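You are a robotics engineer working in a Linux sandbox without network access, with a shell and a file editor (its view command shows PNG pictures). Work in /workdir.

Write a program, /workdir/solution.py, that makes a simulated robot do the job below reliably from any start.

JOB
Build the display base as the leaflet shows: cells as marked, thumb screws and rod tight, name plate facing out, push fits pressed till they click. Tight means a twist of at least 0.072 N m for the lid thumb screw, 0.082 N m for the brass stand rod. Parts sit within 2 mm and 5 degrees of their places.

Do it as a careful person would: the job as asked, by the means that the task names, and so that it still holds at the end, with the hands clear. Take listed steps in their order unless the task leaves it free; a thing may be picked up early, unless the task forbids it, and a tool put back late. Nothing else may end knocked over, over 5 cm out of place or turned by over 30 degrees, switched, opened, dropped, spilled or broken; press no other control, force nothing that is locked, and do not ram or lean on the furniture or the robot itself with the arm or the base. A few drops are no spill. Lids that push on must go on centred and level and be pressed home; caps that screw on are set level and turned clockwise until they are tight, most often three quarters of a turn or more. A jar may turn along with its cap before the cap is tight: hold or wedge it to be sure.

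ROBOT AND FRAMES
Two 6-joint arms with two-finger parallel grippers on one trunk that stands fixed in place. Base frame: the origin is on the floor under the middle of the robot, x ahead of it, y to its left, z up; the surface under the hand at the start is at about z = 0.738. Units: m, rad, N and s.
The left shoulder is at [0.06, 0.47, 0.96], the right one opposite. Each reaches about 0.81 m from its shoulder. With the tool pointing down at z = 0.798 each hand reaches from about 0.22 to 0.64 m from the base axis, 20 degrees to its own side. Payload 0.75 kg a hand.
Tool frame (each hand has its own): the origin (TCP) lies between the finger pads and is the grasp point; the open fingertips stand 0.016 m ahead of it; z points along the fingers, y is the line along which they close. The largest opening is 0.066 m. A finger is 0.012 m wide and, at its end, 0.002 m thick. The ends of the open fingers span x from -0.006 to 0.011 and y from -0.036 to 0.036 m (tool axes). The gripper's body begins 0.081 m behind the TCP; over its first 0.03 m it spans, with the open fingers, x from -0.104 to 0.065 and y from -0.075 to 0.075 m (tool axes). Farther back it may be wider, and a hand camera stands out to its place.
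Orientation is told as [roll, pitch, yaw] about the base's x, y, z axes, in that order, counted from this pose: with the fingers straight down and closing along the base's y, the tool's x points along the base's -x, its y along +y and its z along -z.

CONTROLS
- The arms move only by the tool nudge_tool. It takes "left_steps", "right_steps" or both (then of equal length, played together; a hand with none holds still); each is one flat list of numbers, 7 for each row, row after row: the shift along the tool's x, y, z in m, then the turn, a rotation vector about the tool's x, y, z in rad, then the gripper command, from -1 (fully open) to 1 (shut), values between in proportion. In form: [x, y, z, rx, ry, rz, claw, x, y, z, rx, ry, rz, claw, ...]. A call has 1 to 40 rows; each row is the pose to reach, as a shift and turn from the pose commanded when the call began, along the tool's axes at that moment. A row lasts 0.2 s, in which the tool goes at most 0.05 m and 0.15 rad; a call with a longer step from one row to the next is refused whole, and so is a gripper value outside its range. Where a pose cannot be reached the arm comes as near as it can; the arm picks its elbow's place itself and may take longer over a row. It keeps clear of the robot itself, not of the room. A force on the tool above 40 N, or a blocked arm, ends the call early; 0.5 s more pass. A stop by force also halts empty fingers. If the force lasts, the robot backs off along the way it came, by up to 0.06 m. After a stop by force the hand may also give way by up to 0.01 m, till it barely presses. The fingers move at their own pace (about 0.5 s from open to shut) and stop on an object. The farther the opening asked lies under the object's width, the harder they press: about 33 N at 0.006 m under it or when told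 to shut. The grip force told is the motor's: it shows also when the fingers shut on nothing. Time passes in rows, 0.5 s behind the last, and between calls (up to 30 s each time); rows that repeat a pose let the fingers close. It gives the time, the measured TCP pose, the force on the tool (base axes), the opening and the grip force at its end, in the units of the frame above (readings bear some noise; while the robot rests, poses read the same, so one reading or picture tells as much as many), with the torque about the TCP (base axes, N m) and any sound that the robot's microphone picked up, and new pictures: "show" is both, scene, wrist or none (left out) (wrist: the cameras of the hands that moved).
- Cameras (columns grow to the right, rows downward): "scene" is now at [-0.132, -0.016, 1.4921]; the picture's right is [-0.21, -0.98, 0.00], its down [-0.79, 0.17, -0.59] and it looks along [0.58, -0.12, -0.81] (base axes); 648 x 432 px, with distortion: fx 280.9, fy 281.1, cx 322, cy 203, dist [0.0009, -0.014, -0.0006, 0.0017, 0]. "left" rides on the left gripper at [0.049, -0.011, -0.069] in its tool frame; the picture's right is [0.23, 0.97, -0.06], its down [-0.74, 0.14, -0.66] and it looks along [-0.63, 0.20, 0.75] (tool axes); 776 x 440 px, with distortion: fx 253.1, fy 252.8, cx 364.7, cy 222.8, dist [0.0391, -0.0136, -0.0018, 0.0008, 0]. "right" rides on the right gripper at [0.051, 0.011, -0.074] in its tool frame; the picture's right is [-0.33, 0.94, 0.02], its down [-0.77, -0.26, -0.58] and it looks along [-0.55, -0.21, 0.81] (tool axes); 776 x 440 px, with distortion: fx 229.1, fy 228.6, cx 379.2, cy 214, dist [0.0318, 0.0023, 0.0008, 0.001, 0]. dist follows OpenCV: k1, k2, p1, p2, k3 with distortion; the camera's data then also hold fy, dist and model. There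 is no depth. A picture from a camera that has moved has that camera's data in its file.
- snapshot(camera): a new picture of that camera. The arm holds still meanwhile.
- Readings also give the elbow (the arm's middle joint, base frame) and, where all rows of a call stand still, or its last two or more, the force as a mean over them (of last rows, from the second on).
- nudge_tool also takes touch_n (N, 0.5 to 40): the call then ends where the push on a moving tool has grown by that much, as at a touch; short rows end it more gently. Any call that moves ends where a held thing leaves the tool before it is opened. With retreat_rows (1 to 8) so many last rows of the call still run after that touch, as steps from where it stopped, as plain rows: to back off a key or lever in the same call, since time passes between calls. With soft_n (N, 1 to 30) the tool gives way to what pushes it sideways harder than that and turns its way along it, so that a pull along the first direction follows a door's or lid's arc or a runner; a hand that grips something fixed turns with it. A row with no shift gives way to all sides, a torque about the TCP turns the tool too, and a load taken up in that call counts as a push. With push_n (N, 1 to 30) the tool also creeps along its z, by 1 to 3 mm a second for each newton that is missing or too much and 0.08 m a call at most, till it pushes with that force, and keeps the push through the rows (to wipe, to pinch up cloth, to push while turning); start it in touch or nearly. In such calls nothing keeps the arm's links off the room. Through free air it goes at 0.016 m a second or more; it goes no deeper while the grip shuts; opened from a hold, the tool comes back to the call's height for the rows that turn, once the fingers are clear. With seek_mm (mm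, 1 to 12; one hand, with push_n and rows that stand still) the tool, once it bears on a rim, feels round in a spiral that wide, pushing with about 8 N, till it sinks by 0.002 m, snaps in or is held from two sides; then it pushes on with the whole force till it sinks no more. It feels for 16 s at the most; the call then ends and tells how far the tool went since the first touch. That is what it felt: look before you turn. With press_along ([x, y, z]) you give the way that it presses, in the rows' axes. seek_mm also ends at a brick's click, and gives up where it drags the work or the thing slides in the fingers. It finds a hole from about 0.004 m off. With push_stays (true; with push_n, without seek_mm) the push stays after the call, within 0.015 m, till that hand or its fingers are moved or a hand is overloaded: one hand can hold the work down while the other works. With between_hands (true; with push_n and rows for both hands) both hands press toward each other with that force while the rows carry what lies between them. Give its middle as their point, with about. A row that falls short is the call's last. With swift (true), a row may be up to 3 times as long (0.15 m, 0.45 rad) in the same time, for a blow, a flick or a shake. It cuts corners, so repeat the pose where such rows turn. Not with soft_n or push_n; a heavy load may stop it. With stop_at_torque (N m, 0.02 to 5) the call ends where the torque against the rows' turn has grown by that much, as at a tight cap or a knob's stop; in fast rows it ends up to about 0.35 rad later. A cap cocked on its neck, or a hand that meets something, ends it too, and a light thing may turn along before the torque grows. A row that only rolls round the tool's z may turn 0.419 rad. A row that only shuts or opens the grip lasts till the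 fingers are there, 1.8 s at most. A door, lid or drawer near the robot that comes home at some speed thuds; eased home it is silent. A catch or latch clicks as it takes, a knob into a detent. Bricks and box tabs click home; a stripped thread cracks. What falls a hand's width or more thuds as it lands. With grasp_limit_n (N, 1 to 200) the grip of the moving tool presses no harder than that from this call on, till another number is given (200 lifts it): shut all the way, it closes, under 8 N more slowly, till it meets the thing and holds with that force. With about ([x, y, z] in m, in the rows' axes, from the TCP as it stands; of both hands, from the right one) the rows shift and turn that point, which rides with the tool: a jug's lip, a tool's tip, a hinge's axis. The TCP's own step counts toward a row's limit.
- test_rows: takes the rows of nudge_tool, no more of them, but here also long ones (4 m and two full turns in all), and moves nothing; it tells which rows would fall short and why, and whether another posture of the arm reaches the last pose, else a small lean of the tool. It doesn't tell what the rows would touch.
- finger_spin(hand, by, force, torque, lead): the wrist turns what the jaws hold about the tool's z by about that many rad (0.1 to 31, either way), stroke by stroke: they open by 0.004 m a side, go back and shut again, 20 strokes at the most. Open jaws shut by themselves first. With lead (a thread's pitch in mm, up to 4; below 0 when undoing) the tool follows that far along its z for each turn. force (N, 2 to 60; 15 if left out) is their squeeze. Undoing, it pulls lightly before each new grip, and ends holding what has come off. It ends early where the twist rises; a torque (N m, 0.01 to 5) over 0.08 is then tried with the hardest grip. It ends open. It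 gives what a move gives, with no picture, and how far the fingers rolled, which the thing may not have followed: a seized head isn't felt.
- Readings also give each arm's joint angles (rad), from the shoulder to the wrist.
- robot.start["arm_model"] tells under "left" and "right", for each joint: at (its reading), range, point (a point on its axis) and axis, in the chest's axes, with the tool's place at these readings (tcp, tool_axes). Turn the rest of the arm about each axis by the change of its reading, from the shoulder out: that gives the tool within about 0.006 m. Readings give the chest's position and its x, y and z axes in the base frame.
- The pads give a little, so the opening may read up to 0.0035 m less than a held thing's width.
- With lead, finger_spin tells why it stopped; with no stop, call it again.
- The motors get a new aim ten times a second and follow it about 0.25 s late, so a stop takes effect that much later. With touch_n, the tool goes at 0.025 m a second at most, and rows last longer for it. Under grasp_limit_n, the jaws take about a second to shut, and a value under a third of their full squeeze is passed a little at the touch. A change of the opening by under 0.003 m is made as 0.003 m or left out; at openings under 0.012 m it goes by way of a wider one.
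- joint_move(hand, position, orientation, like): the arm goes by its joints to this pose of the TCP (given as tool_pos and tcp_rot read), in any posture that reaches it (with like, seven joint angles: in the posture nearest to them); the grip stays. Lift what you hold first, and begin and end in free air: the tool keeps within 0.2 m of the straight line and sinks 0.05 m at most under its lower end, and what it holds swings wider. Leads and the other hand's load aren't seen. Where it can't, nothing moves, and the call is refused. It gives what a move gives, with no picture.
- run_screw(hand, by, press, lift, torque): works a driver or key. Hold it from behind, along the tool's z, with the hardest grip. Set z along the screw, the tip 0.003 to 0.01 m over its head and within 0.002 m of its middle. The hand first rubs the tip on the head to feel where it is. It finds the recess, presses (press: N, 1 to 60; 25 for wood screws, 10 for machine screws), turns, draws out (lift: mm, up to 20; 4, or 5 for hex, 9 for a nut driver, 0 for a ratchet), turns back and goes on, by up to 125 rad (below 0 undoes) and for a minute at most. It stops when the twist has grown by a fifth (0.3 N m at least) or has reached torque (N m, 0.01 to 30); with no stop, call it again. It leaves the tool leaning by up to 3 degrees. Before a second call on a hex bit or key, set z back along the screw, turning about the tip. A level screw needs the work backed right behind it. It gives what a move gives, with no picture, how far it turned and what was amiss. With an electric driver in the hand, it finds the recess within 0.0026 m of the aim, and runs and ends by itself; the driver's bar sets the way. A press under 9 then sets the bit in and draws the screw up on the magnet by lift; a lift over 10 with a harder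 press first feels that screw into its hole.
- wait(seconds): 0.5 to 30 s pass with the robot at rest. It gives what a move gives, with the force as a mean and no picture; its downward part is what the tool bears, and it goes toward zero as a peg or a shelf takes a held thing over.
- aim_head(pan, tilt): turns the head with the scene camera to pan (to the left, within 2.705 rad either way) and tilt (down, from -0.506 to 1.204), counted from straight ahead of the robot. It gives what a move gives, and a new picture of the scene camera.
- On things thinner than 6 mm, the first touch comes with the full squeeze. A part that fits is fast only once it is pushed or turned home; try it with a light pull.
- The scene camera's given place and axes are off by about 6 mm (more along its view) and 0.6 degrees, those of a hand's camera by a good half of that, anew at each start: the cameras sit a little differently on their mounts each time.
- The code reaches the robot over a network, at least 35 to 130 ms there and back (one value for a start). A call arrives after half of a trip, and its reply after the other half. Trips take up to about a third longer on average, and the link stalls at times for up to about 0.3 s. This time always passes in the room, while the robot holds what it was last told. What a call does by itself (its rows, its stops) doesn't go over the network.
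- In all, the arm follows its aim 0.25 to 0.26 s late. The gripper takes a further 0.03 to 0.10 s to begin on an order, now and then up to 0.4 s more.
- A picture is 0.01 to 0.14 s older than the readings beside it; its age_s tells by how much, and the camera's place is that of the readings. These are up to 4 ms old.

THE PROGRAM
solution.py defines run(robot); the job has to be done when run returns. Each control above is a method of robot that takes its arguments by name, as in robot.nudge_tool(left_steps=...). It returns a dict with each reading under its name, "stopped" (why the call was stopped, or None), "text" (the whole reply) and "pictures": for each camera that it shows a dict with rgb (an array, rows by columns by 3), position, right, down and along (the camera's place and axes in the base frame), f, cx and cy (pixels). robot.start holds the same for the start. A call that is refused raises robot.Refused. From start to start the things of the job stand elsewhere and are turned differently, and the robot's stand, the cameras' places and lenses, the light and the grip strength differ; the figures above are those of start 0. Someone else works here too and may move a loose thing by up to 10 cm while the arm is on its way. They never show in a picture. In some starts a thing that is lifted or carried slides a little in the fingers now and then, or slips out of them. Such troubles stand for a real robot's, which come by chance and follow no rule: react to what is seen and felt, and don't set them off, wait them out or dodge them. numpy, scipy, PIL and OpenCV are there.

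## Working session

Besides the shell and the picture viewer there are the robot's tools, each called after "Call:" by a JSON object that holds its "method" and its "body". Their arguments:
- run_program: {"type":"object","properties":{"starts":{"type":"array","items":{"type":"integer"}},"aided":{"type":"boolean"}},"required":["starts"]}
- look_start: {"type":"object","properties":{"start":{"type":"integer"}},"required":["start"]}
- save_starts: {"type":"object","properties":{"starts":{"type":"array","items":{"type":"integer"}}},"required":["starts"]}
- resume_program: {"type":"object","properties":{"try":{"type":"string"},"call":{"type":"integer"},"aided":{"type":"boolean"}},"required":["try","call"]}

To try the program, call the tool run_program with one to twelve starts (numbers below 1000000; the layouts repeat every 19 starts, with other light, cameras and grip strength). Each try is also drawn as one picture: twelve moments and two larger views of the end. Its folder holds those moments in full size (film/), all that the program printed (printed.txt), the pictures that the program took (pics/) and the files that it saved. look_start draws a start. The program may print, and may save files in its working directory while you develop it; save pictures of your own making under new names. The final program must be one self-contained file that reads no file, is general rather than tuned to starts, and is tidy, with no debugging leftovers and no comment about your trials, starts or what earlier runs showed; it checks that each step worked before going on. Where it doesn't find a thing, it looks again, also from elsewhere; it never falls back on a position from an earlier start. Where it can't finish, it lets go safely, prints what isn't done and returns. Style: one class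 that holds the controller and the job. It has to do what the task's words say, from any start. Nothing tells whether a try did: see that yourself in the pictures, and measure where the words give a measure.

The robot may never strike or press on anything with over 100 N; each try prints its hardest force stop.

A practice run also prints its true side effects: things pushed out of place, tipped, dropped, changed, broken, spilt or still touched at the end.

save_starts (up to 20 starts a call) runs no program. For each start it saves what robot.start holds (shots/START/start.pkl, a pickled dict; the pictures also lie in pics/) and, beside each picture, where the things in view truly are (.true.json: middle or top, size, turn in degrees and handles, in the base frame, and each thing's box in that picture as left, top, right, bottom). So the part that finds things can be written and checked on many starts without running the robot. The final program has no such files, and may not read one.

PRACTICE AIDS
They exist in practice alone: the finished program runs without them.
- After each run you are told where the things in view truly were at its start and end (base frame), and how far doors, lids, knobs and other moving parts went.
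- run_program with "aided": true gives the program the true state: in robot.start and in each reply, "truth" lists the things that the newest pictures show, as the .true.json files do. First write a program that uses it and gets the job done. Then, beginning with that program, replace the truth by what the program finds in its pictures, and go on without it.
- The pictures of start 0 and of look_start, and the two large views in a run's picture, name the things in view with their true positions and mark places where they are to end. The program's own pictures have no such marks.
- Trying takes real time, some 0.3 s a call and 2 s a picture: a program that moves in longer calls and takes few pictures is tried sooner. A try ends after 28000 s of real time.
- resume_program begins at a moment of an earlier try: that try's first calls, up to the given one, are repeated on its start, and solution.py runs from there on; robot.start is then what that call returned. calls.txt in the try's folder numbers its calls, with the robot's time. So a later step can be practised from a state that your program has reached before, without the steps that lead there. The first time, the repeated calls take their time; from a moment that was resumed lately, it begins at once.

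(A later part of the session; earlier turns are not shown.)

```bash
cd /workdir; ls runs | tail -12; wc -l src/*.py; cat dev/devrun.py; cat solution.py
```

```text
030_start9
031_start9
032_start10
033_start10
034_start19
034_start20
034_start22
034_start27
034_start29
034_start30
034_start33
034_start34
   154 src/a_geom.py
   168 src/b_solid.py
   183 src/c_models.py
   182 src/d_vision.py
   210 src/e_find.py
   248 src/m_motion.py
   225 src/n_look.py
   127 src/o_plan.py
   119 src/p_handle.py
   168 src/q_seat.py
    75 src/r_screw.py
   149 src/s_job.py
  2008 total
from hooks import *
m=module(os.path.abspath('built.py'));globals().update({k:v for k,v in vars(m).items() if k[0]!='_'})
U=np.array([1e3,1e3,1e3,57.3,57.3,57.3]);np.set_printoptions(precision=1)
sys.path.insert(0,'/workdir');from mont import mont
CROPS=[];T0=time.time()
def slim(views): return [Record(**{**{k:x for k,x in vars(v).items() if k not in('grid','depth','stuff','marks')},'rgb':v.rgb.round().astype(np.uint8),'log':None,'arm':v.arm.hand}) for v in views]
def crop(v,c,half,things=(),others=(),size=300,gamma=1,label=''):
    u=project(v,c);h=half*v.f[0]/apply(inv(v.pose),c)[2];k=size/(2*h);R=-np.eye(2)
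    A=np.c_[k*R,size/2-k*R@u]
    im=cv2.warpAffine(v.rgb[...,::-1].astype(np.float32),A,(size,size),flags=cv2.INTER_CUBIC)
    im=(255*(im.clip(0,255)/255)**gamma).astype(np.uint8)
    for th,col in zip((things,others),((0,255,0),(255,255,0))):
      if th:
        for p in visible_edges(v,th,others if th is things else things,max(1.2,8/k)).pixel@A[:,:2].T+A[:,2]: cv2.circle(im,tuple(int(round(x*8)) for x in p),4,col,-1,cv2.LINE_AA,3)
    cv2.putText(im,label,(3,13),0,.45,(0,255,255),1)
    return im
def dump(im,name):
    os.makedirs('crops',exist_ok=True);cv2.imwrite(f'crops/{len(CROPS):03d}_{name}.jpg',im);CROPS.append(name)
NAME={'lid':'base lid','plate':'name plate','cell':'battery cell','board':'dimmer board','flasher':'flasher module','screw':'lid thumb screw','cap':'dimmer cap','lamp':'uplight lamp','rod':'brass stand rod','mount':'hull mount'}
class Dev(Builder):
    def L(s,*a): log(f'[{s.robot.n}]',*[round(float(x),2) if isinstance(x,float) else x for x in a])
    def twist(s,arm,*a):
        r=super().twist(arm,*a);p=s.in_work;s.L('NOTE',float((p.pose-s.goal(p.step))[2,3]*1e3),'%.3f'%r,'tip z %.1f'%(apply(s.tool(arm),TIP)[2]*1e3),s.tr(p));return r
    def recognise(s,view,part):
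        P=part.pose;M=pose(p=part.model.middle);super().recognise(view,part);d=step_between(P@M,part.pose@M)*U
        if norm(d[:3])>3: s.L('MOVED',part.kind,d)
    def tr(s,part):
        T=[t for t in getattr(s.robot,'seen',[]) if 'centre' in t];box=[t for t in T if t['name']=='display base box'];T=[t for t in T if t['name']==NAME[part.kind]]
        if not(T and box): return ''
        box=box[0];t=min(T,key=lambda t:norm(np.array(t['centre'])-apply(s.kit@part.pose,part.model.middle)));K=pose(rz(box['yaw']*DEG),(*box['centre'][:2],box['foot_top_z'][0]))
        return f"TRUE {apply(inv(K),t['centre'])*1e3} yaw {t['yaw']} tilt {t['tilt']} box {box['centre'][:2]} {box['yaw']}"
    def st(s,n,arm):
        p=arm.load
        if p and p.plan.final: s.L('>>',n,step_between(s.goal(p.plan.step)@p.plan.twin,s.tool(arm)@p.in_hand)*U,'w %.1f'%(arm.width*1e3),'F',arm.wrench[:3],'FAST'*p.fast)
        else: s.L('>>',n,apply(s.tool(arm),TIP)*1e3,'w %.1f'%(arm.width*1e3),'F',arm.wrench[:3])
    def follow(s,arm,path,**kw):
        q0=arm.q
        try: super().follow(arm,path,**kw)
        finally:
            with open('joints.pkl','ab') as f: pickle.dump(dict(n=s.robot.n,hand=arm.hand,q0=q0,before=[q0,*path][-2],goal=path[-1],q=arm.q,aim=arm.aim,rows=len(path),free=kw.get('free',True),astray=arm.astray,load=arm.load and arm.load.kind,wrench=arm.wrench),f)
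            s.L('follow',arm.hand[0],len(path),'to',s.tool(arm)[:3,3]*1e3,'miss',step_between(s.tool(arm,path[-1]),s.tool(arm))*U,'F',arm.wrench[:3])
    def bear(s,arm,path,forces,*a,**kw):
        try: super().bear(arm,path,forces,*a,**kw)
        finally: s.st(sys._getframe(1).f_code.co_name+' %.0f'%-np.array(forces)[-1][2],arm)
    def lower(s,arm,*a): s.st('above',arm);super().lower(arm,*a);s.st('lowered',arm)
    def grip(s,arm,w): super().grip(arm,w);s.L('grip %.1f -> %.1f'%(w*1e3,arm.width*1e3),s.robot.last[arm.hand+'_grip_force'])
    def pick(s,part,plan):
        s.L('PICK',part.kind,plan.arm.hand,'cost',float(plan.cost),plan.final,plan.grasp.point*1e3,float(plan.depth*1e3),'tilt',[round(math.asin(s.grasp_pose(plan.grasp,S,0)[2,0])/DEG) for S in (plan.start,plan.end)],'at',part.pose[:3,3]*1e3);r=super().pick(part,plan);r or s.L('REPLAN');return r
    def insert(s,arm): save(s);super().insert(arm)
    def seated(s,views,part):
        r=super().seated(views,part);G=s.goal(part.step);s.L('SEATED',r,step_between(G,part.pose)[:3]*1e3,'tilt %.1f'%(math.acos(min(1,G[:3,2]@part.pose[:3,2]))/DEG),s.tr(part));return r
    def say(s,e): s.L('SETBACK',e,'<'.join(f.name for f in traceback.extract_tb(e.__traceback__)[::-1] if 'built' in f.filename))
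    def poke(s,part): s.L('POKE',part.kind);return super().poke(part)
    def swing(s,part):
        save(s);a,arc=super().swing(part);s.L('SWING',a.hand,len(arc)*5,'tilt',round(math.asin(arc[0][2,0])/DEG),'z',round(arc[0][2,3]*1e3));return a,arc
    def place(s,step):
        s.L('=====',[x is step for x in s.steps].index(True),step.kind,'t %.0f'%(time.time()-T0),'sim %.0f'%s.robot.last['clock']);save(s);super().place(step)
    def search(s,views):
        if not views: return
        n=len(s.parts);pickle.dump(slim(views),open(f'views_{s.robot.n}.pkl','wb'));save(s,f's{s.robot.n}');super().search(views);s.L('SEARCH',len(views),[(p.kind,*(apply(p.pose,p.model.middle)*1e3).round().astype(int).tolist()) for p in s.parts[n:]])
    def look(s,arm):
        v=super().look(arm);os.makedirs('v',exist_ok=True);cv2.imwrite(f'v/{s.robot.n:04d}.jpg',v.rgb[...,::-1].round().astype(np.uint8),[1,97,cv2.IMWRITE_JPEG_SAMPLING_FACTOR,cv2.IMWRITE_JPEG_SAMPLING_FACTOR_444])
        pickle.dump(dict(view={**vars(v),'rgb':None,'log':None,'valid':np.packbits(v.valid),'arm':arm.hand,'cover':None},scale=s.scale,things=[(t.kind,v.tool@t.in_hand if t is arm.load else t.pose,t is arm.load,bool(getattr(t,'step',0))) for t in (s.mat,s.box,*s.parts)]),open(f'v/{s.robot.n:04d}.pkl','wb'));return v
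    def calibrate(s,arm,view):
        A=s.tool(arm);g=super().calibrate(arm,view);s.L('calib',g,step_between(A,s.tool(arm))*U,'scale %.4f'%s.scale);return g
    def refit(s,views,thing,*a):
        T,share=super().refit(views,thing,*a);M=pose(p=thing.model.middle);d=step_between(thing.pose@M,T@M);held=thing is views[0].arm.load
        if held: R=views[0].tool[:3,:3].T;d=np.r_[R@d[:3],R@d[3:]]
        s.L('held' if held else 'fit',thing.kind,'%.2f'%share,s._res.count,d*U,'crop',len(CROPS))
        dump(crop(views[0],(T@M)[:3,3],max(.028,.6*norm(thing.model.high-thing.model.low)),[(thing.model,T)],s.scenery(thing),340,.8,f'{len(CROPS)} [{s.robot.n}] {thing.kind} {share:.2f}'),thing.kind)
        return T,share
    def track(s,view,group,*a):
        P=group[0].pose;A=view.tool;ok=super().track(view,group,*a);r=s._res;s.L('observe',group[0].kind,'%.2f'%r.share,r.count,(step_between(P,group[0].pose)*U)[[0,1,5]],(step_between(A,view.tool)*U)[2:5]);return ok
    def match(s,*a): s._res=super().match(*a);return s._res
    def listen(s,reply):
        x=[l for l in reply.get('text','').splitlines() if l[:5] not in ('left_','left ','right','chest','clock','head ','taken','stops') and 'pic' not in l.lower()]
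        if x and hasattr(s,'kit'): s.L('TEXT',' | '.join(x)[:300])
        return super().listen(reply)
    def read_marks(s,views):
        super().read_marks(views);s.L('MARKS',[round(x.place[0,2]) for x in s.steps[:3]])
    def lettering(s,view,plate):
        r=super().lettering(view,plate);s.L('LETTERS %.3f'%np.median(r),''.join(str(min(9,int(x*20))) for x in r));return r
    def read_plate(s,plate): super().read_plate(plate);s.L('PLATE text faces',-plate.pose[:3,1],'up',plate.pose[:3,2])
    def route(s,part,goal):
        t=time.process_time();r=super().route(part,goal)
        if not r or time.process_time()-t>5: s.L('ROUTE',part.kind,bool(r),'cpu %.0f'%(time.process_time()-t))
        if not r: save(s,f'r{s.robot.n}')
        return r
def resume(robot,run,n):
    global T0;T0=time.time()
    b=restore(Dev,robot,f'/workdir/runs/{run}/state_{n}.pkl',int(str(n).lstrip('rs')))
    bp,mp=b.box.pose,b.mat.pose;b.set_scale(b.scale);b.box.pose,b.mat.pose=bp,mp
    for old in b.steps:
        new=min((x for x in STEPS if x.kind==old.kind),key=lambda x:norm(x.place[:2,3]-old.place[:2,3]));old.place=new.place
    for p in b.parts: p.model=solid(PART_SHAPES[p.kind],b.scale);p.relays=getattr(p,"relays",0)
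    return b
START=int(os.getcwd().split('start')[-1]) if 'start' in os.getcwd() else 0
def go(b,f=None,skip=(),patience=3,limit=5400):
    m.PATIENCE=patience;failed=[]
    try:
        if not b.parts: b.take_stock()
        b.steps=[x for x in b.steps if x.kind not in skip]
        if f: f()
        while not f and b.undone() and time.time()-T0<limit:
            try: b.build()
            except Exception: log(traceback.format_exc()[-900:]);failed.append('CRASH')
            if b.undone():
                x,p=b.undone()[0];failed.append(x.kind);b.L('GIVE UP',x.kind);b.free_hands()
                if p: p.fast=True
                else: b.steps=[y for y in b.steps if y is not x and y.support!=x.kind and not (x.kind=='lid' and y.kind in('cap','mount'))]
        if not f: b.withdraw()
    except Exception: log(traceback.format_exc()[-900:]);failed.append('CRASH')
    save(b);print('calls',b.robot.n,'real %.0f'%(time.time()-T0),'wall %.0f'%b.robot.wall,'cpu %.0f'%time.process_time(),'failed',failed,'undone',[x.kind for x,_ in b.undone()],'setbacks',open('log.txt').read().count('SETBACK'))
import sys; sys.path.insert(0,'/workdir/dev')
from devrun import *
class D(Dev):
    def tighten(s,part):
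        super().tighten(part)
        if getattr(s,'probed',None)==part.kind: return
        s.probed=part.kind
        arm,arc=s.swing(part)
        if arc[0][2,2]>-.999: return
        T=pose(p=s.goal(part.step)[:3,3])@arc[len(arc)//2]
        s.travel(arm,T@pose(p=-.025*UP));s.observe(arm);T=pose(p=s.goal(part.step)[:3,3])@arc[len(arc)//2];s.settle(arm,T,TIP,.5*MM,3);s.grip(arm,0);a0=arm.aim;q0=arm.q[5]
        for d in [*range(-4,-41,-4),-50,-60,-80,-100,-90,-80,-70,-60,-50,*range(-40,25,4)]:
            s.send(arm,[a0+np.r_[0,0,0,0,0,d*DEG]]*2);w=arm.wrench[5];de=10*(arm.aim-arm.q)[5];tr=''
            if d%20==0: s.look(arm);tr=s.tr(part)
            s.L('PROBE',part.kind,d,'%.1f'%((arm.q[5]-q0)/DEG),w,'%.3f'%de,tr)
        s.grip(arm,.03);s.slide(arm,s.tool(arm)@pose(p=-.025*UP),free=False)
        super().tighten(part)
def run(robot):
    S=('cell','board','flasher','cap')
    if START in (22,29): go(D(Proxy(robot)),skip=S,patience=2,limit=4800)
    else: go(Dev(Proxy(robot)),skip=() if START in (19,27) else S,patience=2,limit=4800)
```

```bash
cd /workdir; for r in runs/034_*; do echo == $r; grep -n -A14 "Traceback" $r/log.txt | tail -16 | cut -c1-200; done
```

```text
== runs/034_start19
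== runs/034_start20
== runs/034_start22
== runs/034_start27
== runs/034_start29
== runs/034_start30
== runs/034_start33
1:Traceback (most recent call last):
2-  File "/workdir/dev/devrun.py", line 101, in go
3-    if not b.parts: b.take_stock()
4-                    ~~~~~~~~~~~~^^
5-  File "/workdir/runs/034_start33/built.py", line 1982, in take_stock
6-    views = self.survey()
7-  File "/workdir/runs/034_start33/built.py", line 1237, in survey
8-    raise Setback("the kit is not to be seen")
9-built.Setback: the kit is not to be seen
10-
11-saved 5
== runs/034_start34
```

```bash
cd /workdir; cat src/a_geom.py src/c_models.py
```

```text
"""Builds the display base with two soft arms, guided by their hand cameras.

Every thing has a small solid model. Fitting its edges to a picture tells where the
hand truly is, where a loose part lies and how a held part sits in the fingers.
"""
import copy
import itertools
import math
import re
from types import SimpleNamespace as Record

import cv2
import numpy as np
from scipy import ndimage
from scipy.linalg import block_diag
from scipy.spatial import ConvexHull
from scipy.spatial.transform import Rotation

MM = 0.001
DEG = math.pi / 180
UP = np.array([0.0, 0.0, 1.0])


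# ---------------------------------------------------------------- poses

def rx(a):
    c, s = math.cos(a), math.sin(a)
    return np.array([[1, 0, 0], [0, c, -s], [0, s, c]])


def ry(a):
    c, s = math.cos(a), math.sin(a)
    return np.array([[c, 0, s], [0, 1, 0], [-s, 0, c]])


def rz(a):
    c, s = math.cos(a), math.sin(a)
    return np.array([[c, -s, 0], [s, c, 0], [0, 0, 1]])


def turn(vector):
    return cv2.Rodrigues(np.array(vector, float))[0]


def turn_vector(R):
    return Rotation.from_matrix(R[:3, :3]).as_rotvec()


def norm(v):
    return np.linalg.norm(v, axis=-1)


def unit(v):
    return v / (norm(v)[..., None] + 1e-12)


def turn_onto(a, b):
    """The shortest turn that takes the unit vector a onto b."""
    axis = np.cross(a, b)
    return turn(unit(axis) * math.atan2(norm(axis), a @ b))


def wrap(angle):
    return (angle + math.pi) % (2 * math.pi) - math.pi


def pose(R=None, p=(0, 0, 0)):
    T = np.eye(4)
    T[:3, 3] = p
    if R is not None:
        T[:3, :3] = R[:3, :3]
    return T


def inv(T):
    return pose(T[:3, :3].T, -T[:3, :3].T @ T[:3, 3])


def apply(T, points):
    return np.asarray(points) @ T[:3, :3].T + T[:3, 3]


def shifted(T, shift):
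    return pose(T, T[:3, 3] + shift)


def stepped(T, step):
    """T shifted, and turned about its own origin, both in the outer frame's axes."""
    return pose(turn(step[3:6]) @ T[:3, :3], T[:3, 3] + step[:3])


def step_between(A, B):
    return np.r_[B[:3, 3] - A[:3, 3], turn_vector(B[:3, :3] @ A[:3, :3].T)]


# ---------------------------------------------------------------- arms

HANDS = ("left", "right")
POINTING_DOWN = np.diag([-1.0, 1.0, -1.0])
SHOULDER = {"left": np.array([0.06, 0.47, 0.96]), "right": np.array([0.06, -0.47, 0.96])}
UPPER_ARM = np.array([0.05955, 0.0, 0.3])
FOREARM = 0.3
WRIST_TO_TCP = 0.1998
JOINT_LOW = np.array([-3.0, -1.7, 0.42, -2.6, 0.2, -3.03])
JOINT_HIGH = np.array([3.0, 1.2, 2.9, 2.6, 2.15, 3.03])


def arm_frames(hand, q):
    """The tool's pose and the arm's Jacobian at the joint angles q."""
    waist = rz(q[0])
    upper = waist @ ry(q[1])
    fore = upper @ ry(q[2])
    rolled = fore @ rz(q[3])
    R = rolled @ ry(q[4]) @ rz(q[5])
    elbow = SHOULDER[hand] + upper @ UPPER_ARM
    wrist = elbow + FOREARM * fore[:, 2]
    tcp = wrist + WRIST_TO_TCP * R[:, 2]
    axes = np.array([UP, waist[:, 1], waist[:, 1], fore[:, 2], rolled[:, 1], R[:, 2]])
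    points = np.array([SHOULDER[hand], SHOULDER[hand], elbow, wrist, wrist, wrist])
    return pose(R, tcp), np.c_[np.cross(axes, tcp - points), axes].T


def forward(hand, q):
    return arm_frames(hand, q)[0]


def joints_for(hand, T):
    """The joint angles (elbow up) for a pose of the tool; beyond its length the arm is stretched out."""
    x, y, z = T[:3, 3] - WRIST_TO_TCP * T[:3, 2] - SHOULDER[hand]
    upper, kink = math.hypot(*UPPER_ARM), math.atan2(UPPER_ARM[0], UPPER_ARM[2])
    cosine = (x * x + y * y + z * z - upper ** 2 - FOREARM ** 2) / (2 * upper * FOREARM)
    bend, waist = math.acos(min(1.0, max(-1.0, cosine))), math.atan2(y, x)
    lean = math.atan2(math.hypot(x, y), z) - math.atan2(FOREARM * math.sin(bend), upper + FOREARM * cosine)
    W = (rz(waist) @ ry(lean + bend)).T @ T[:3, :3]
    return np.array([waist, lean - kink, bend + kink, math.atan2(W[1, 2], W[0, 2]),
                     math.acos(min(1.0, W[2, 2])), math.atan2(W[2, 1], -W[2, 0])])


def weight_torques(q):
    """About what the arm's own weight asks of each joint (N m)."""
    fore = q[1] + q[2]
    along, across = math.cos(q[4]), math.sin(q[4])
    hand = 0.47 * (math.sin(fore) * along + math.cos(fore) * math.cos(q[3]) * across)
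    elbow = 3.73 * math.sin(fore) + hand
    return np.array([0, 6.14 * math.sin(q[1]) + 1.05 * math.cos(q[1]) + elbow, elbow,
                     -0.47 * math.sin(fore) * math.sin(q[3]) * across,
                     0.47 * (math.sin(fore) * math.cos(q[3]) * along + math.cos(fore) * across), 0])


def read_pose(reply, hand):
    roll, pitch, yaw = reply[hand + "_tcp_rot"]
    return pose(rz(yaw) @ ry(pitch) @ rx(roll) @ POINTING_DOWN, reply[hand + "_tool_pos"])


# ---------------------------------------------------------------- the kit, in mm before its scale
# The kit's frame: origin under the box's middle, x to the right, y away from the robot, z up.

BAYS = (-28, 0, 28)
TABLE_LEVEL = -9
RACK_HOLES = ((150, -106.3), (150, -58.1))
ROD_STAND = (-345.1, 48.8)


def finger_shapes(side):
    """One finger in the tool's axes, with the inner edge of its tip at y = 0."""
    cuts = [(15.2, -0.9, 8.5, 0, 2), (-40.8, -22.3, 21.2, 5.6, 22), (-54, -27, 30, 7, 27), (-86, -21, 25, 10, 27)]
    shapes = []
    for front, back in zip(cuts, cuts[1:]):
        shape = block("finger", (0, 1), (0, 1), (0, 1), sharp=not shapes)
        shape.corners = np.array([(cut[1 + i], side * cut[3 + j], cut[0])
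                                  for i in (0, 1) for j in (0, 1) for cut in (back, front)], float)
        shapes.append(shape)
    return shapes


FINGERS = {side: solid(finger_shapes(side), 1) for side in (-1, 1)}
HAND_BODY = solid([block("finger", (-24, 24), (-75, 75), (-100, -73)), block("finger", (38, 70), (-40, 40), (-100, -64)),
                   block("finger", (-104, 45), (-30, 30), (-140, -92)), block("finger", (-35, 35), (-35, 35), (-230, -100))], 1)
TIP = np.array([3.8, 0, 16.2]) * MM


def fingers_at(T, width):
    return [(model, T @ pose(p=(0, side * width / 2, 0))) for side, model in FINGERS.items()]


def hand_at(T, width):
    """All of a hand that can touch; the pads stand a millimetre beyond the fingers that are seen."""
    return fingers_at(T @ pose(p=MM * UP), width) + [(HAND_BODY, T)]


def slotted(stuff, x, y, length, width, zs):
    """A block with a slot for the name plate."""
    return [block("black", span(x, 63), span(y, 3.8), paint(zs[1])),
            *(block(stuff, span(x, length), (y + k * 1.9, y + k * width / 2), zs) for k in (-1, 1)),
            *(block(stuff, (x + k * 31.5, x + k * length / 2), span(y, 3.8), zs) for k in (-1, 1))]


def box_shapes():
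    shapes = [block("pine", (-95, 95), (-60, 60), (0, 8), sharp=False),
              block("brass", (-7, 7), (-7, 7), (8, 29)), drum("black", 0, 0, 3, paint(29)),
              block("holder", (-71, -13), (-42, 42), (8, 12))]
    for k in (-1, 1):
        shapes += [block("pine", (-95, 95), (55 * k, 60 * k), (0, 34)),
                   block("pine", (90 * k, 95 * k), (-55, 55), (0, 34)),
                   block("pine", (74 * k, 90 * k), (-8, 8), (8, 29)), drum("black", 82 * k, 0, 2.45, paint(29)),
                   block("pine", (80 * k, 90 * k), (45, 55), (8, 29)),
                   block("pine", (80 * k, 90 * k), (-55, -45), (8, 29)),
                   drum("white", 41 - 19 * k, 32 * k, 3, (8, 14)),
                   drum("grey", 41 + 19 * k, 32 * k, 4.5, (8, 14)),
                   drum("grey", 41 + 19 * k, 32 * k, 2, (14, 20), sharp=False)]
    for y in BAYS:
        shapes += [block("unknown", (-16.2, -13.2), span(y, 12), (12, 20.7)),
                   block("unknown", (-70.8, -67.8), span(y, 12), (12, 20.7)),
                   block("holder", (-45, -39), span(y - 8.7, 2.4), (12, 17), sharp=False),
                   block("holder", (-45, -39), span(y + 8.7, 2.4), (12, 17), sharp=False)]
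    return shapes


def mat_shapes():
    shapes = [block("mat", (-400, 400), (-170, 130), (TABLE_LEVEL, 0)),
              block("table", (-600, 600), (-220, 400), (-60, TABLE_LEVEL), sharp=False),
              block("beech", (138, 162), (-120.3, -44.1), (0, 14)),
              *slotted("beech", 245, -120, 72, 12, (0, 8.3)),
              block("beech", span(ROD_STAND[0], 30), span(ROD_STAND[1], 30), (0, 26.7))]
    shapes += [drum("black", x, y, 2.65, paint(14)) for x, y in RACK_HOLES]
    shapes += [block("beech", (-210, -181.3), span(y + k * 7.2, 3.8), (0, 2.4)) for y in (-23.3, -69.2, -115) for k in (-1, 1)]
    shapes += [block("beech", (-320.4, -280.6), span(y, 6), (0, 8)) for y in (-102, -48.3)]
    return shapes


PART_SHAPES = {
    "cell": [drum("blue", 0, 0, 6.93, (-24.5, 9.8)), drum("copper", 0, 0, 6.93, (9.8, 23.6)),
             drum("steel", 0, 0, 2.5, (23.8, 25), sharp=False)],
    "board": [block("green", (-26, 26), (-38, 38), (0, 2)),
              drum("unknown", -19, -32, 2.3, paint(2)), drum("unknown", 19, 32, 2.1, paint(2)),
              block("steel", (-3.9, 13.9), (-24.9, -7.1), (2, 12)), drum("steel", 5, -16, 2.6, (12, 32)),
              block("black", (-15, 9), (12, 24), (2, 3.3)), block("brass", (-10, 4), (17, 19), (3.3, 8.9)),
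              block("black", (14, 22), (-2, 8), (2, 3.4)), drum("black", -17, -10, 2.9, (2, 8.6))],
    "flasher": [block("red", (-13, 13), (-7, 7), (0, 9.9)), block("black", (-6, 6), (-3, 3), (9.9, 10.6))],
    "lid": [block("walnut", (-89.6, 89.6), (-54.6, 54.6), (0, 5)),
            drum("brass", 0, 0, 12.9, (5, 17.9)), drum("black", 0, 0, 3.1, paint(17.9)),
            drum("black", -52, 32, 3.6, (5, 13)), drum("black", 52, 32, 3.6, (5, 13)),
            drum("unknown", -82, 0, 2.5, paint(5)), drum("unknown", 82, 0, 2.5, paint(5)),
            drum("unknown", 46, -16, 4, paint(5)),
            *slotted("walnut", -37, -40, 70, 10, (5, 13))],
    "screw": [drum("brass", 0, 0, 2.4, (0, 12)), drum("brass", 0, 0, 5, (12, 16)), drum("brass", 0, 0, 8, (16, 23.5)),
              drum("brass", 0, 0, 7, (23.5, 24))],
    "lamp": [drum("chrome", 0, 0, 9, (0, 17), sharp=False), drum("steel", 0, 0, 9, paint(17)),
             drum("white", 0, 0, 6.6, (17, 18), sharp=False), drum("white", 0, 0, 4.5, (18, 20), sharp=False)],
    "cap": [drum("black", 0, 0, 10, (0, 14)), drum("grey", 0, 0, 7.1, (14, 15.2))],
    "plate": [block("brass", (-31, 31), (-1.5, 1.5), (0, 24))],
    "rod": [drum("brass", 0, 0, 2.5, (0, 24.6)), drum("brass", 0, 0, 5.9, (24.6, 124.5)),
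            drum("brass", 0, 0, 3.6, (124.5, 133.6))],
    "mount": [drum("grey", 0, 0, 10.3, (0, 16)), drum("grey", 0, 0, 16, (16, 19)), drum("brass", 0, 0, 2.9, (19, 26.5))],
}
COUNTS = {**dict.fromkeys(PART_SHAPES, 1), "cell": 3, "screw": 2, "lamp": 2}
# By which colours a loose part is first noticed, and at which heights they show.
MAIN_COLOURS = {"lid": (["walnut"], (5, 12)), "board": (["green"], (3, 11)), "mount": (["grey"], (12, 19)),
                "rod": (["brass"], (6, 50, 80)), "cell": (["blue", "copper"], (7, 14)), "flasher": (["red"], (6, 13)),
                "cap": (["black", "grey"], (5, 13)), "lamp": (["white"], (10, 17, 22)), "screw": (["brass"], (8, 15)),
                "plate": (["brass"], (3, 10, 18))}
# In how many turns about its z axis a part looks and fits the same.
ROUND = 24
SYMMETRY = {**dict.fromkeys(PART_SHAPES, ROUND), "board": 1, "flasher": 2, "lid": 1, "plate": 1}
# Where a part is gripped: the point, the closing directions about z (degrees), its width, how far the tips pass it.
GRIPS = {
    "cell": [((0, 0, z), (0,), 14, (4.5, 3)) for z in (-11, 11, 0)],
    "board": [((5, -16, 7), (0, 90, 180, 270), 17.8, (3.5, 2, 0.5))],
    "flasher": [((0, 0, 5), (0,), 14, (3.5, 2, 0.5)), ((0, 0, 5), (90,), 26, (3.5, 2, 0.5))],
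    "lid": [((0, 0, 11.5), range(0, 360, 15), 25.8, (5, 3, 1.5))],
    "screw": [((0, 0, 20), (0,), 15.8, (5, 3.5))],
    "lamp": [((0, 0, 10), (0,), 18, (6, 3.5))],
    "cap": [((0, 0, 8), (0,), 20, (5, 3))],
    "plate": [*(((x, 0, 18), (0, 180), 3, (6.5, 4)) for x in (0, -14, 14)), ((0, 0, 16), (90, 270), 62, (-2.5, -3.5, -4.5))],
    "rod": [((0, 0, z), (0,), 11.8, (9, 3.5)) for z in (50, 65, 85, 110)],
    "mount": [((0, 0, 17.5), (0,), 32, (6, 3.5))],
}
# Further grips, only good for getting a part out of a cramped place.
SPARE_GRIPS = {
    "cell": [((0, 0, z), (0,), 14, (3, 1.5)) for z in (-5, 5, -17, 17, -22, 21)],
    "board": [((5, -16, 22), range(0, 360, 30), 5.2, (6, 2))],
    "flasher": [((x, 0, 6), (0,), 14, (3, 1, -0.5)) for x in (0, -6, 6, -11, 11)],
    "screw": [((0, 0, z), (0,), width, (3, 1.5)) for z, width in ((17, 15.8), (23, 15.8), (4, 4.6))],
    "lamp": [((0, 0, 13), (0,), 18, (3, 1))],
    "cap": [((0, 0, 11), (0,), 20, (3, 1))],
    "plate": [((x, 0, 18), (0, 180), 3, (4, 0)) for x in (-26, 26)],
    "rod": [((0, 0, z), (0,), 11.8, (4, 2)) for z in (45, 70)],
    "mount": [((0, 0, 23), (0,), 5.8, (3, 1.5)), ((0, 0, 7), (0,), 20.6, (4, 2))],
}
# Where the fingertips press a part home, in the same form.
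PRESSES = {
    "cell": [((-6.9, 0, 0), (0,), 4, (0,))],
    "board": [((5, -16, 32), range(0, 360, 30), 0, (0,))],
    "flasher": [((0, 0, 10.6), range(0, 180, 30), 0, (0,))],
    "lamp": [((0, 0, 17), (0,), 13.5, (0,))],
    "cap": [((0, 0, 15.2), (0,), 4, (0,))],
    "mount": [((0, 0, 19), (0,), 12, (0,))],
}
# Between which pitches of the hand (degrees) its camera hardly sees where a part's tip is, and how much that weighs.
BLIND_PITCHES = {"screw": (0, 65, 1.5), "rod": (5, 180, 0.8)}
# At which heights a threaded part can be turned, its width there and the most turns that it may take.
THREADS = {"screw": Record(heights=(21.5,), width=15.8, turns=9), "rod": Record(heights=(108, 85, 62), width=11.8, turns=14)}
# How a part goes in: how far above its place it first touches, below which height it has found its way,
# how far it leans to feel for that (degrees) and how hard it is pressed while it is still held (N).
FITS = {kind: Record(rim=rim * MM, inside=inside * MM, lean=lean * DEG, force=force) for kind, rim, inside, lean, force in (
    ("cell", 8.7, 6.5, 0, 8), ("board", 6, 3.5, 0, 31), ("flasher", 5.5, 2, 0, 31), ("lid", 16.5, 2, 0, 8),
    ("screw", 12.3, 9, 9, 0), ("lamp", 7.9, 6.3, 0, 31), ("cap", 10, 7, 0, 14), ("plate", 7.7, 2.5, 0, 23),
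    ("rod", 24, 14, 0, 0), ("mount", 8.8, 6.3, 0, 14))}
# The leaflet's steps: the part, what it goes on and its place there.
STEPS = [Record(kind=kind, support=support, place=place) for kind, support, place in (
    *(("cell", "box", pose(ry(math.pi / 2), (-42, y, 19))) for y in BAYS),
    ("board", "box", pose(p=(41, 0, 14))),
    ("flasher", "board", pose(p=(-3, 18, 3.3))),
    ("lid", "box", pose(p=(0, 0, 29))),
    *(("screw", "lid", pose(p=(x, 0, -7.5))) for x in (82, -82)),
    *(("lamp", "lid", pose(p=(x, 32, 5))) for x in (-52, 52)),
    ("cap", "board", pose(p=(5, -16, 22))),
    ("plate", "lid", pose(p=(-37, -40, 5))),
    ("rod", "lid", pose(p=(0, 0, -6.7))),
    ("mount", "rod", pose(p=(0, 0, 124.5))))]
# The turns that lay a part on the faces on which it can rest, the usual one first;
# threaded parts are put down on the second.
UPRIGHT, ON_SIDE, ON_HEAD = np.eye(3), ry(math.pi / 2), ry(math.pi)
FACES = {"cell": [ON_SIDE], "board": [UPRIGHT], "lid": [UPRIGHT], "rod": [UPRIGHT, ON_SIDE],
         "flasher": [UPRIGHT, rx(math.pi / 2), ON_HEAD], "plate": [UPRIGHT, rx(-math.pi / 2), rx(math.pi / 2)],
         "screw": [ON_SIDE, ry(70 * DEG), ON_HEAD], "lamp": [UPRIGHT, ON_SIDE], "cap": [UPRIGHT, ON_SIDE, ON_HEAD],
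         "mount": [UPRIGHT, ry(70 * DEG), ry(150 * DEG)]}


def rest_poses(kind, model, face, turns):
    """The poses of a part that rests on one face on the level 0, with its middle over the origin."""
    upright = abs(face[2, 2]) > 0.99
    T = pose(face, -face @ model.middle)
    T = shifted(T, -apply(T, model.frame)[:, 2].min() * UP)
    return [pose(rz(2 * math.pi * k / turns)) @ T for k in range(max(turns // SYMMETRY[kind], 1) if upright else turns)]
```

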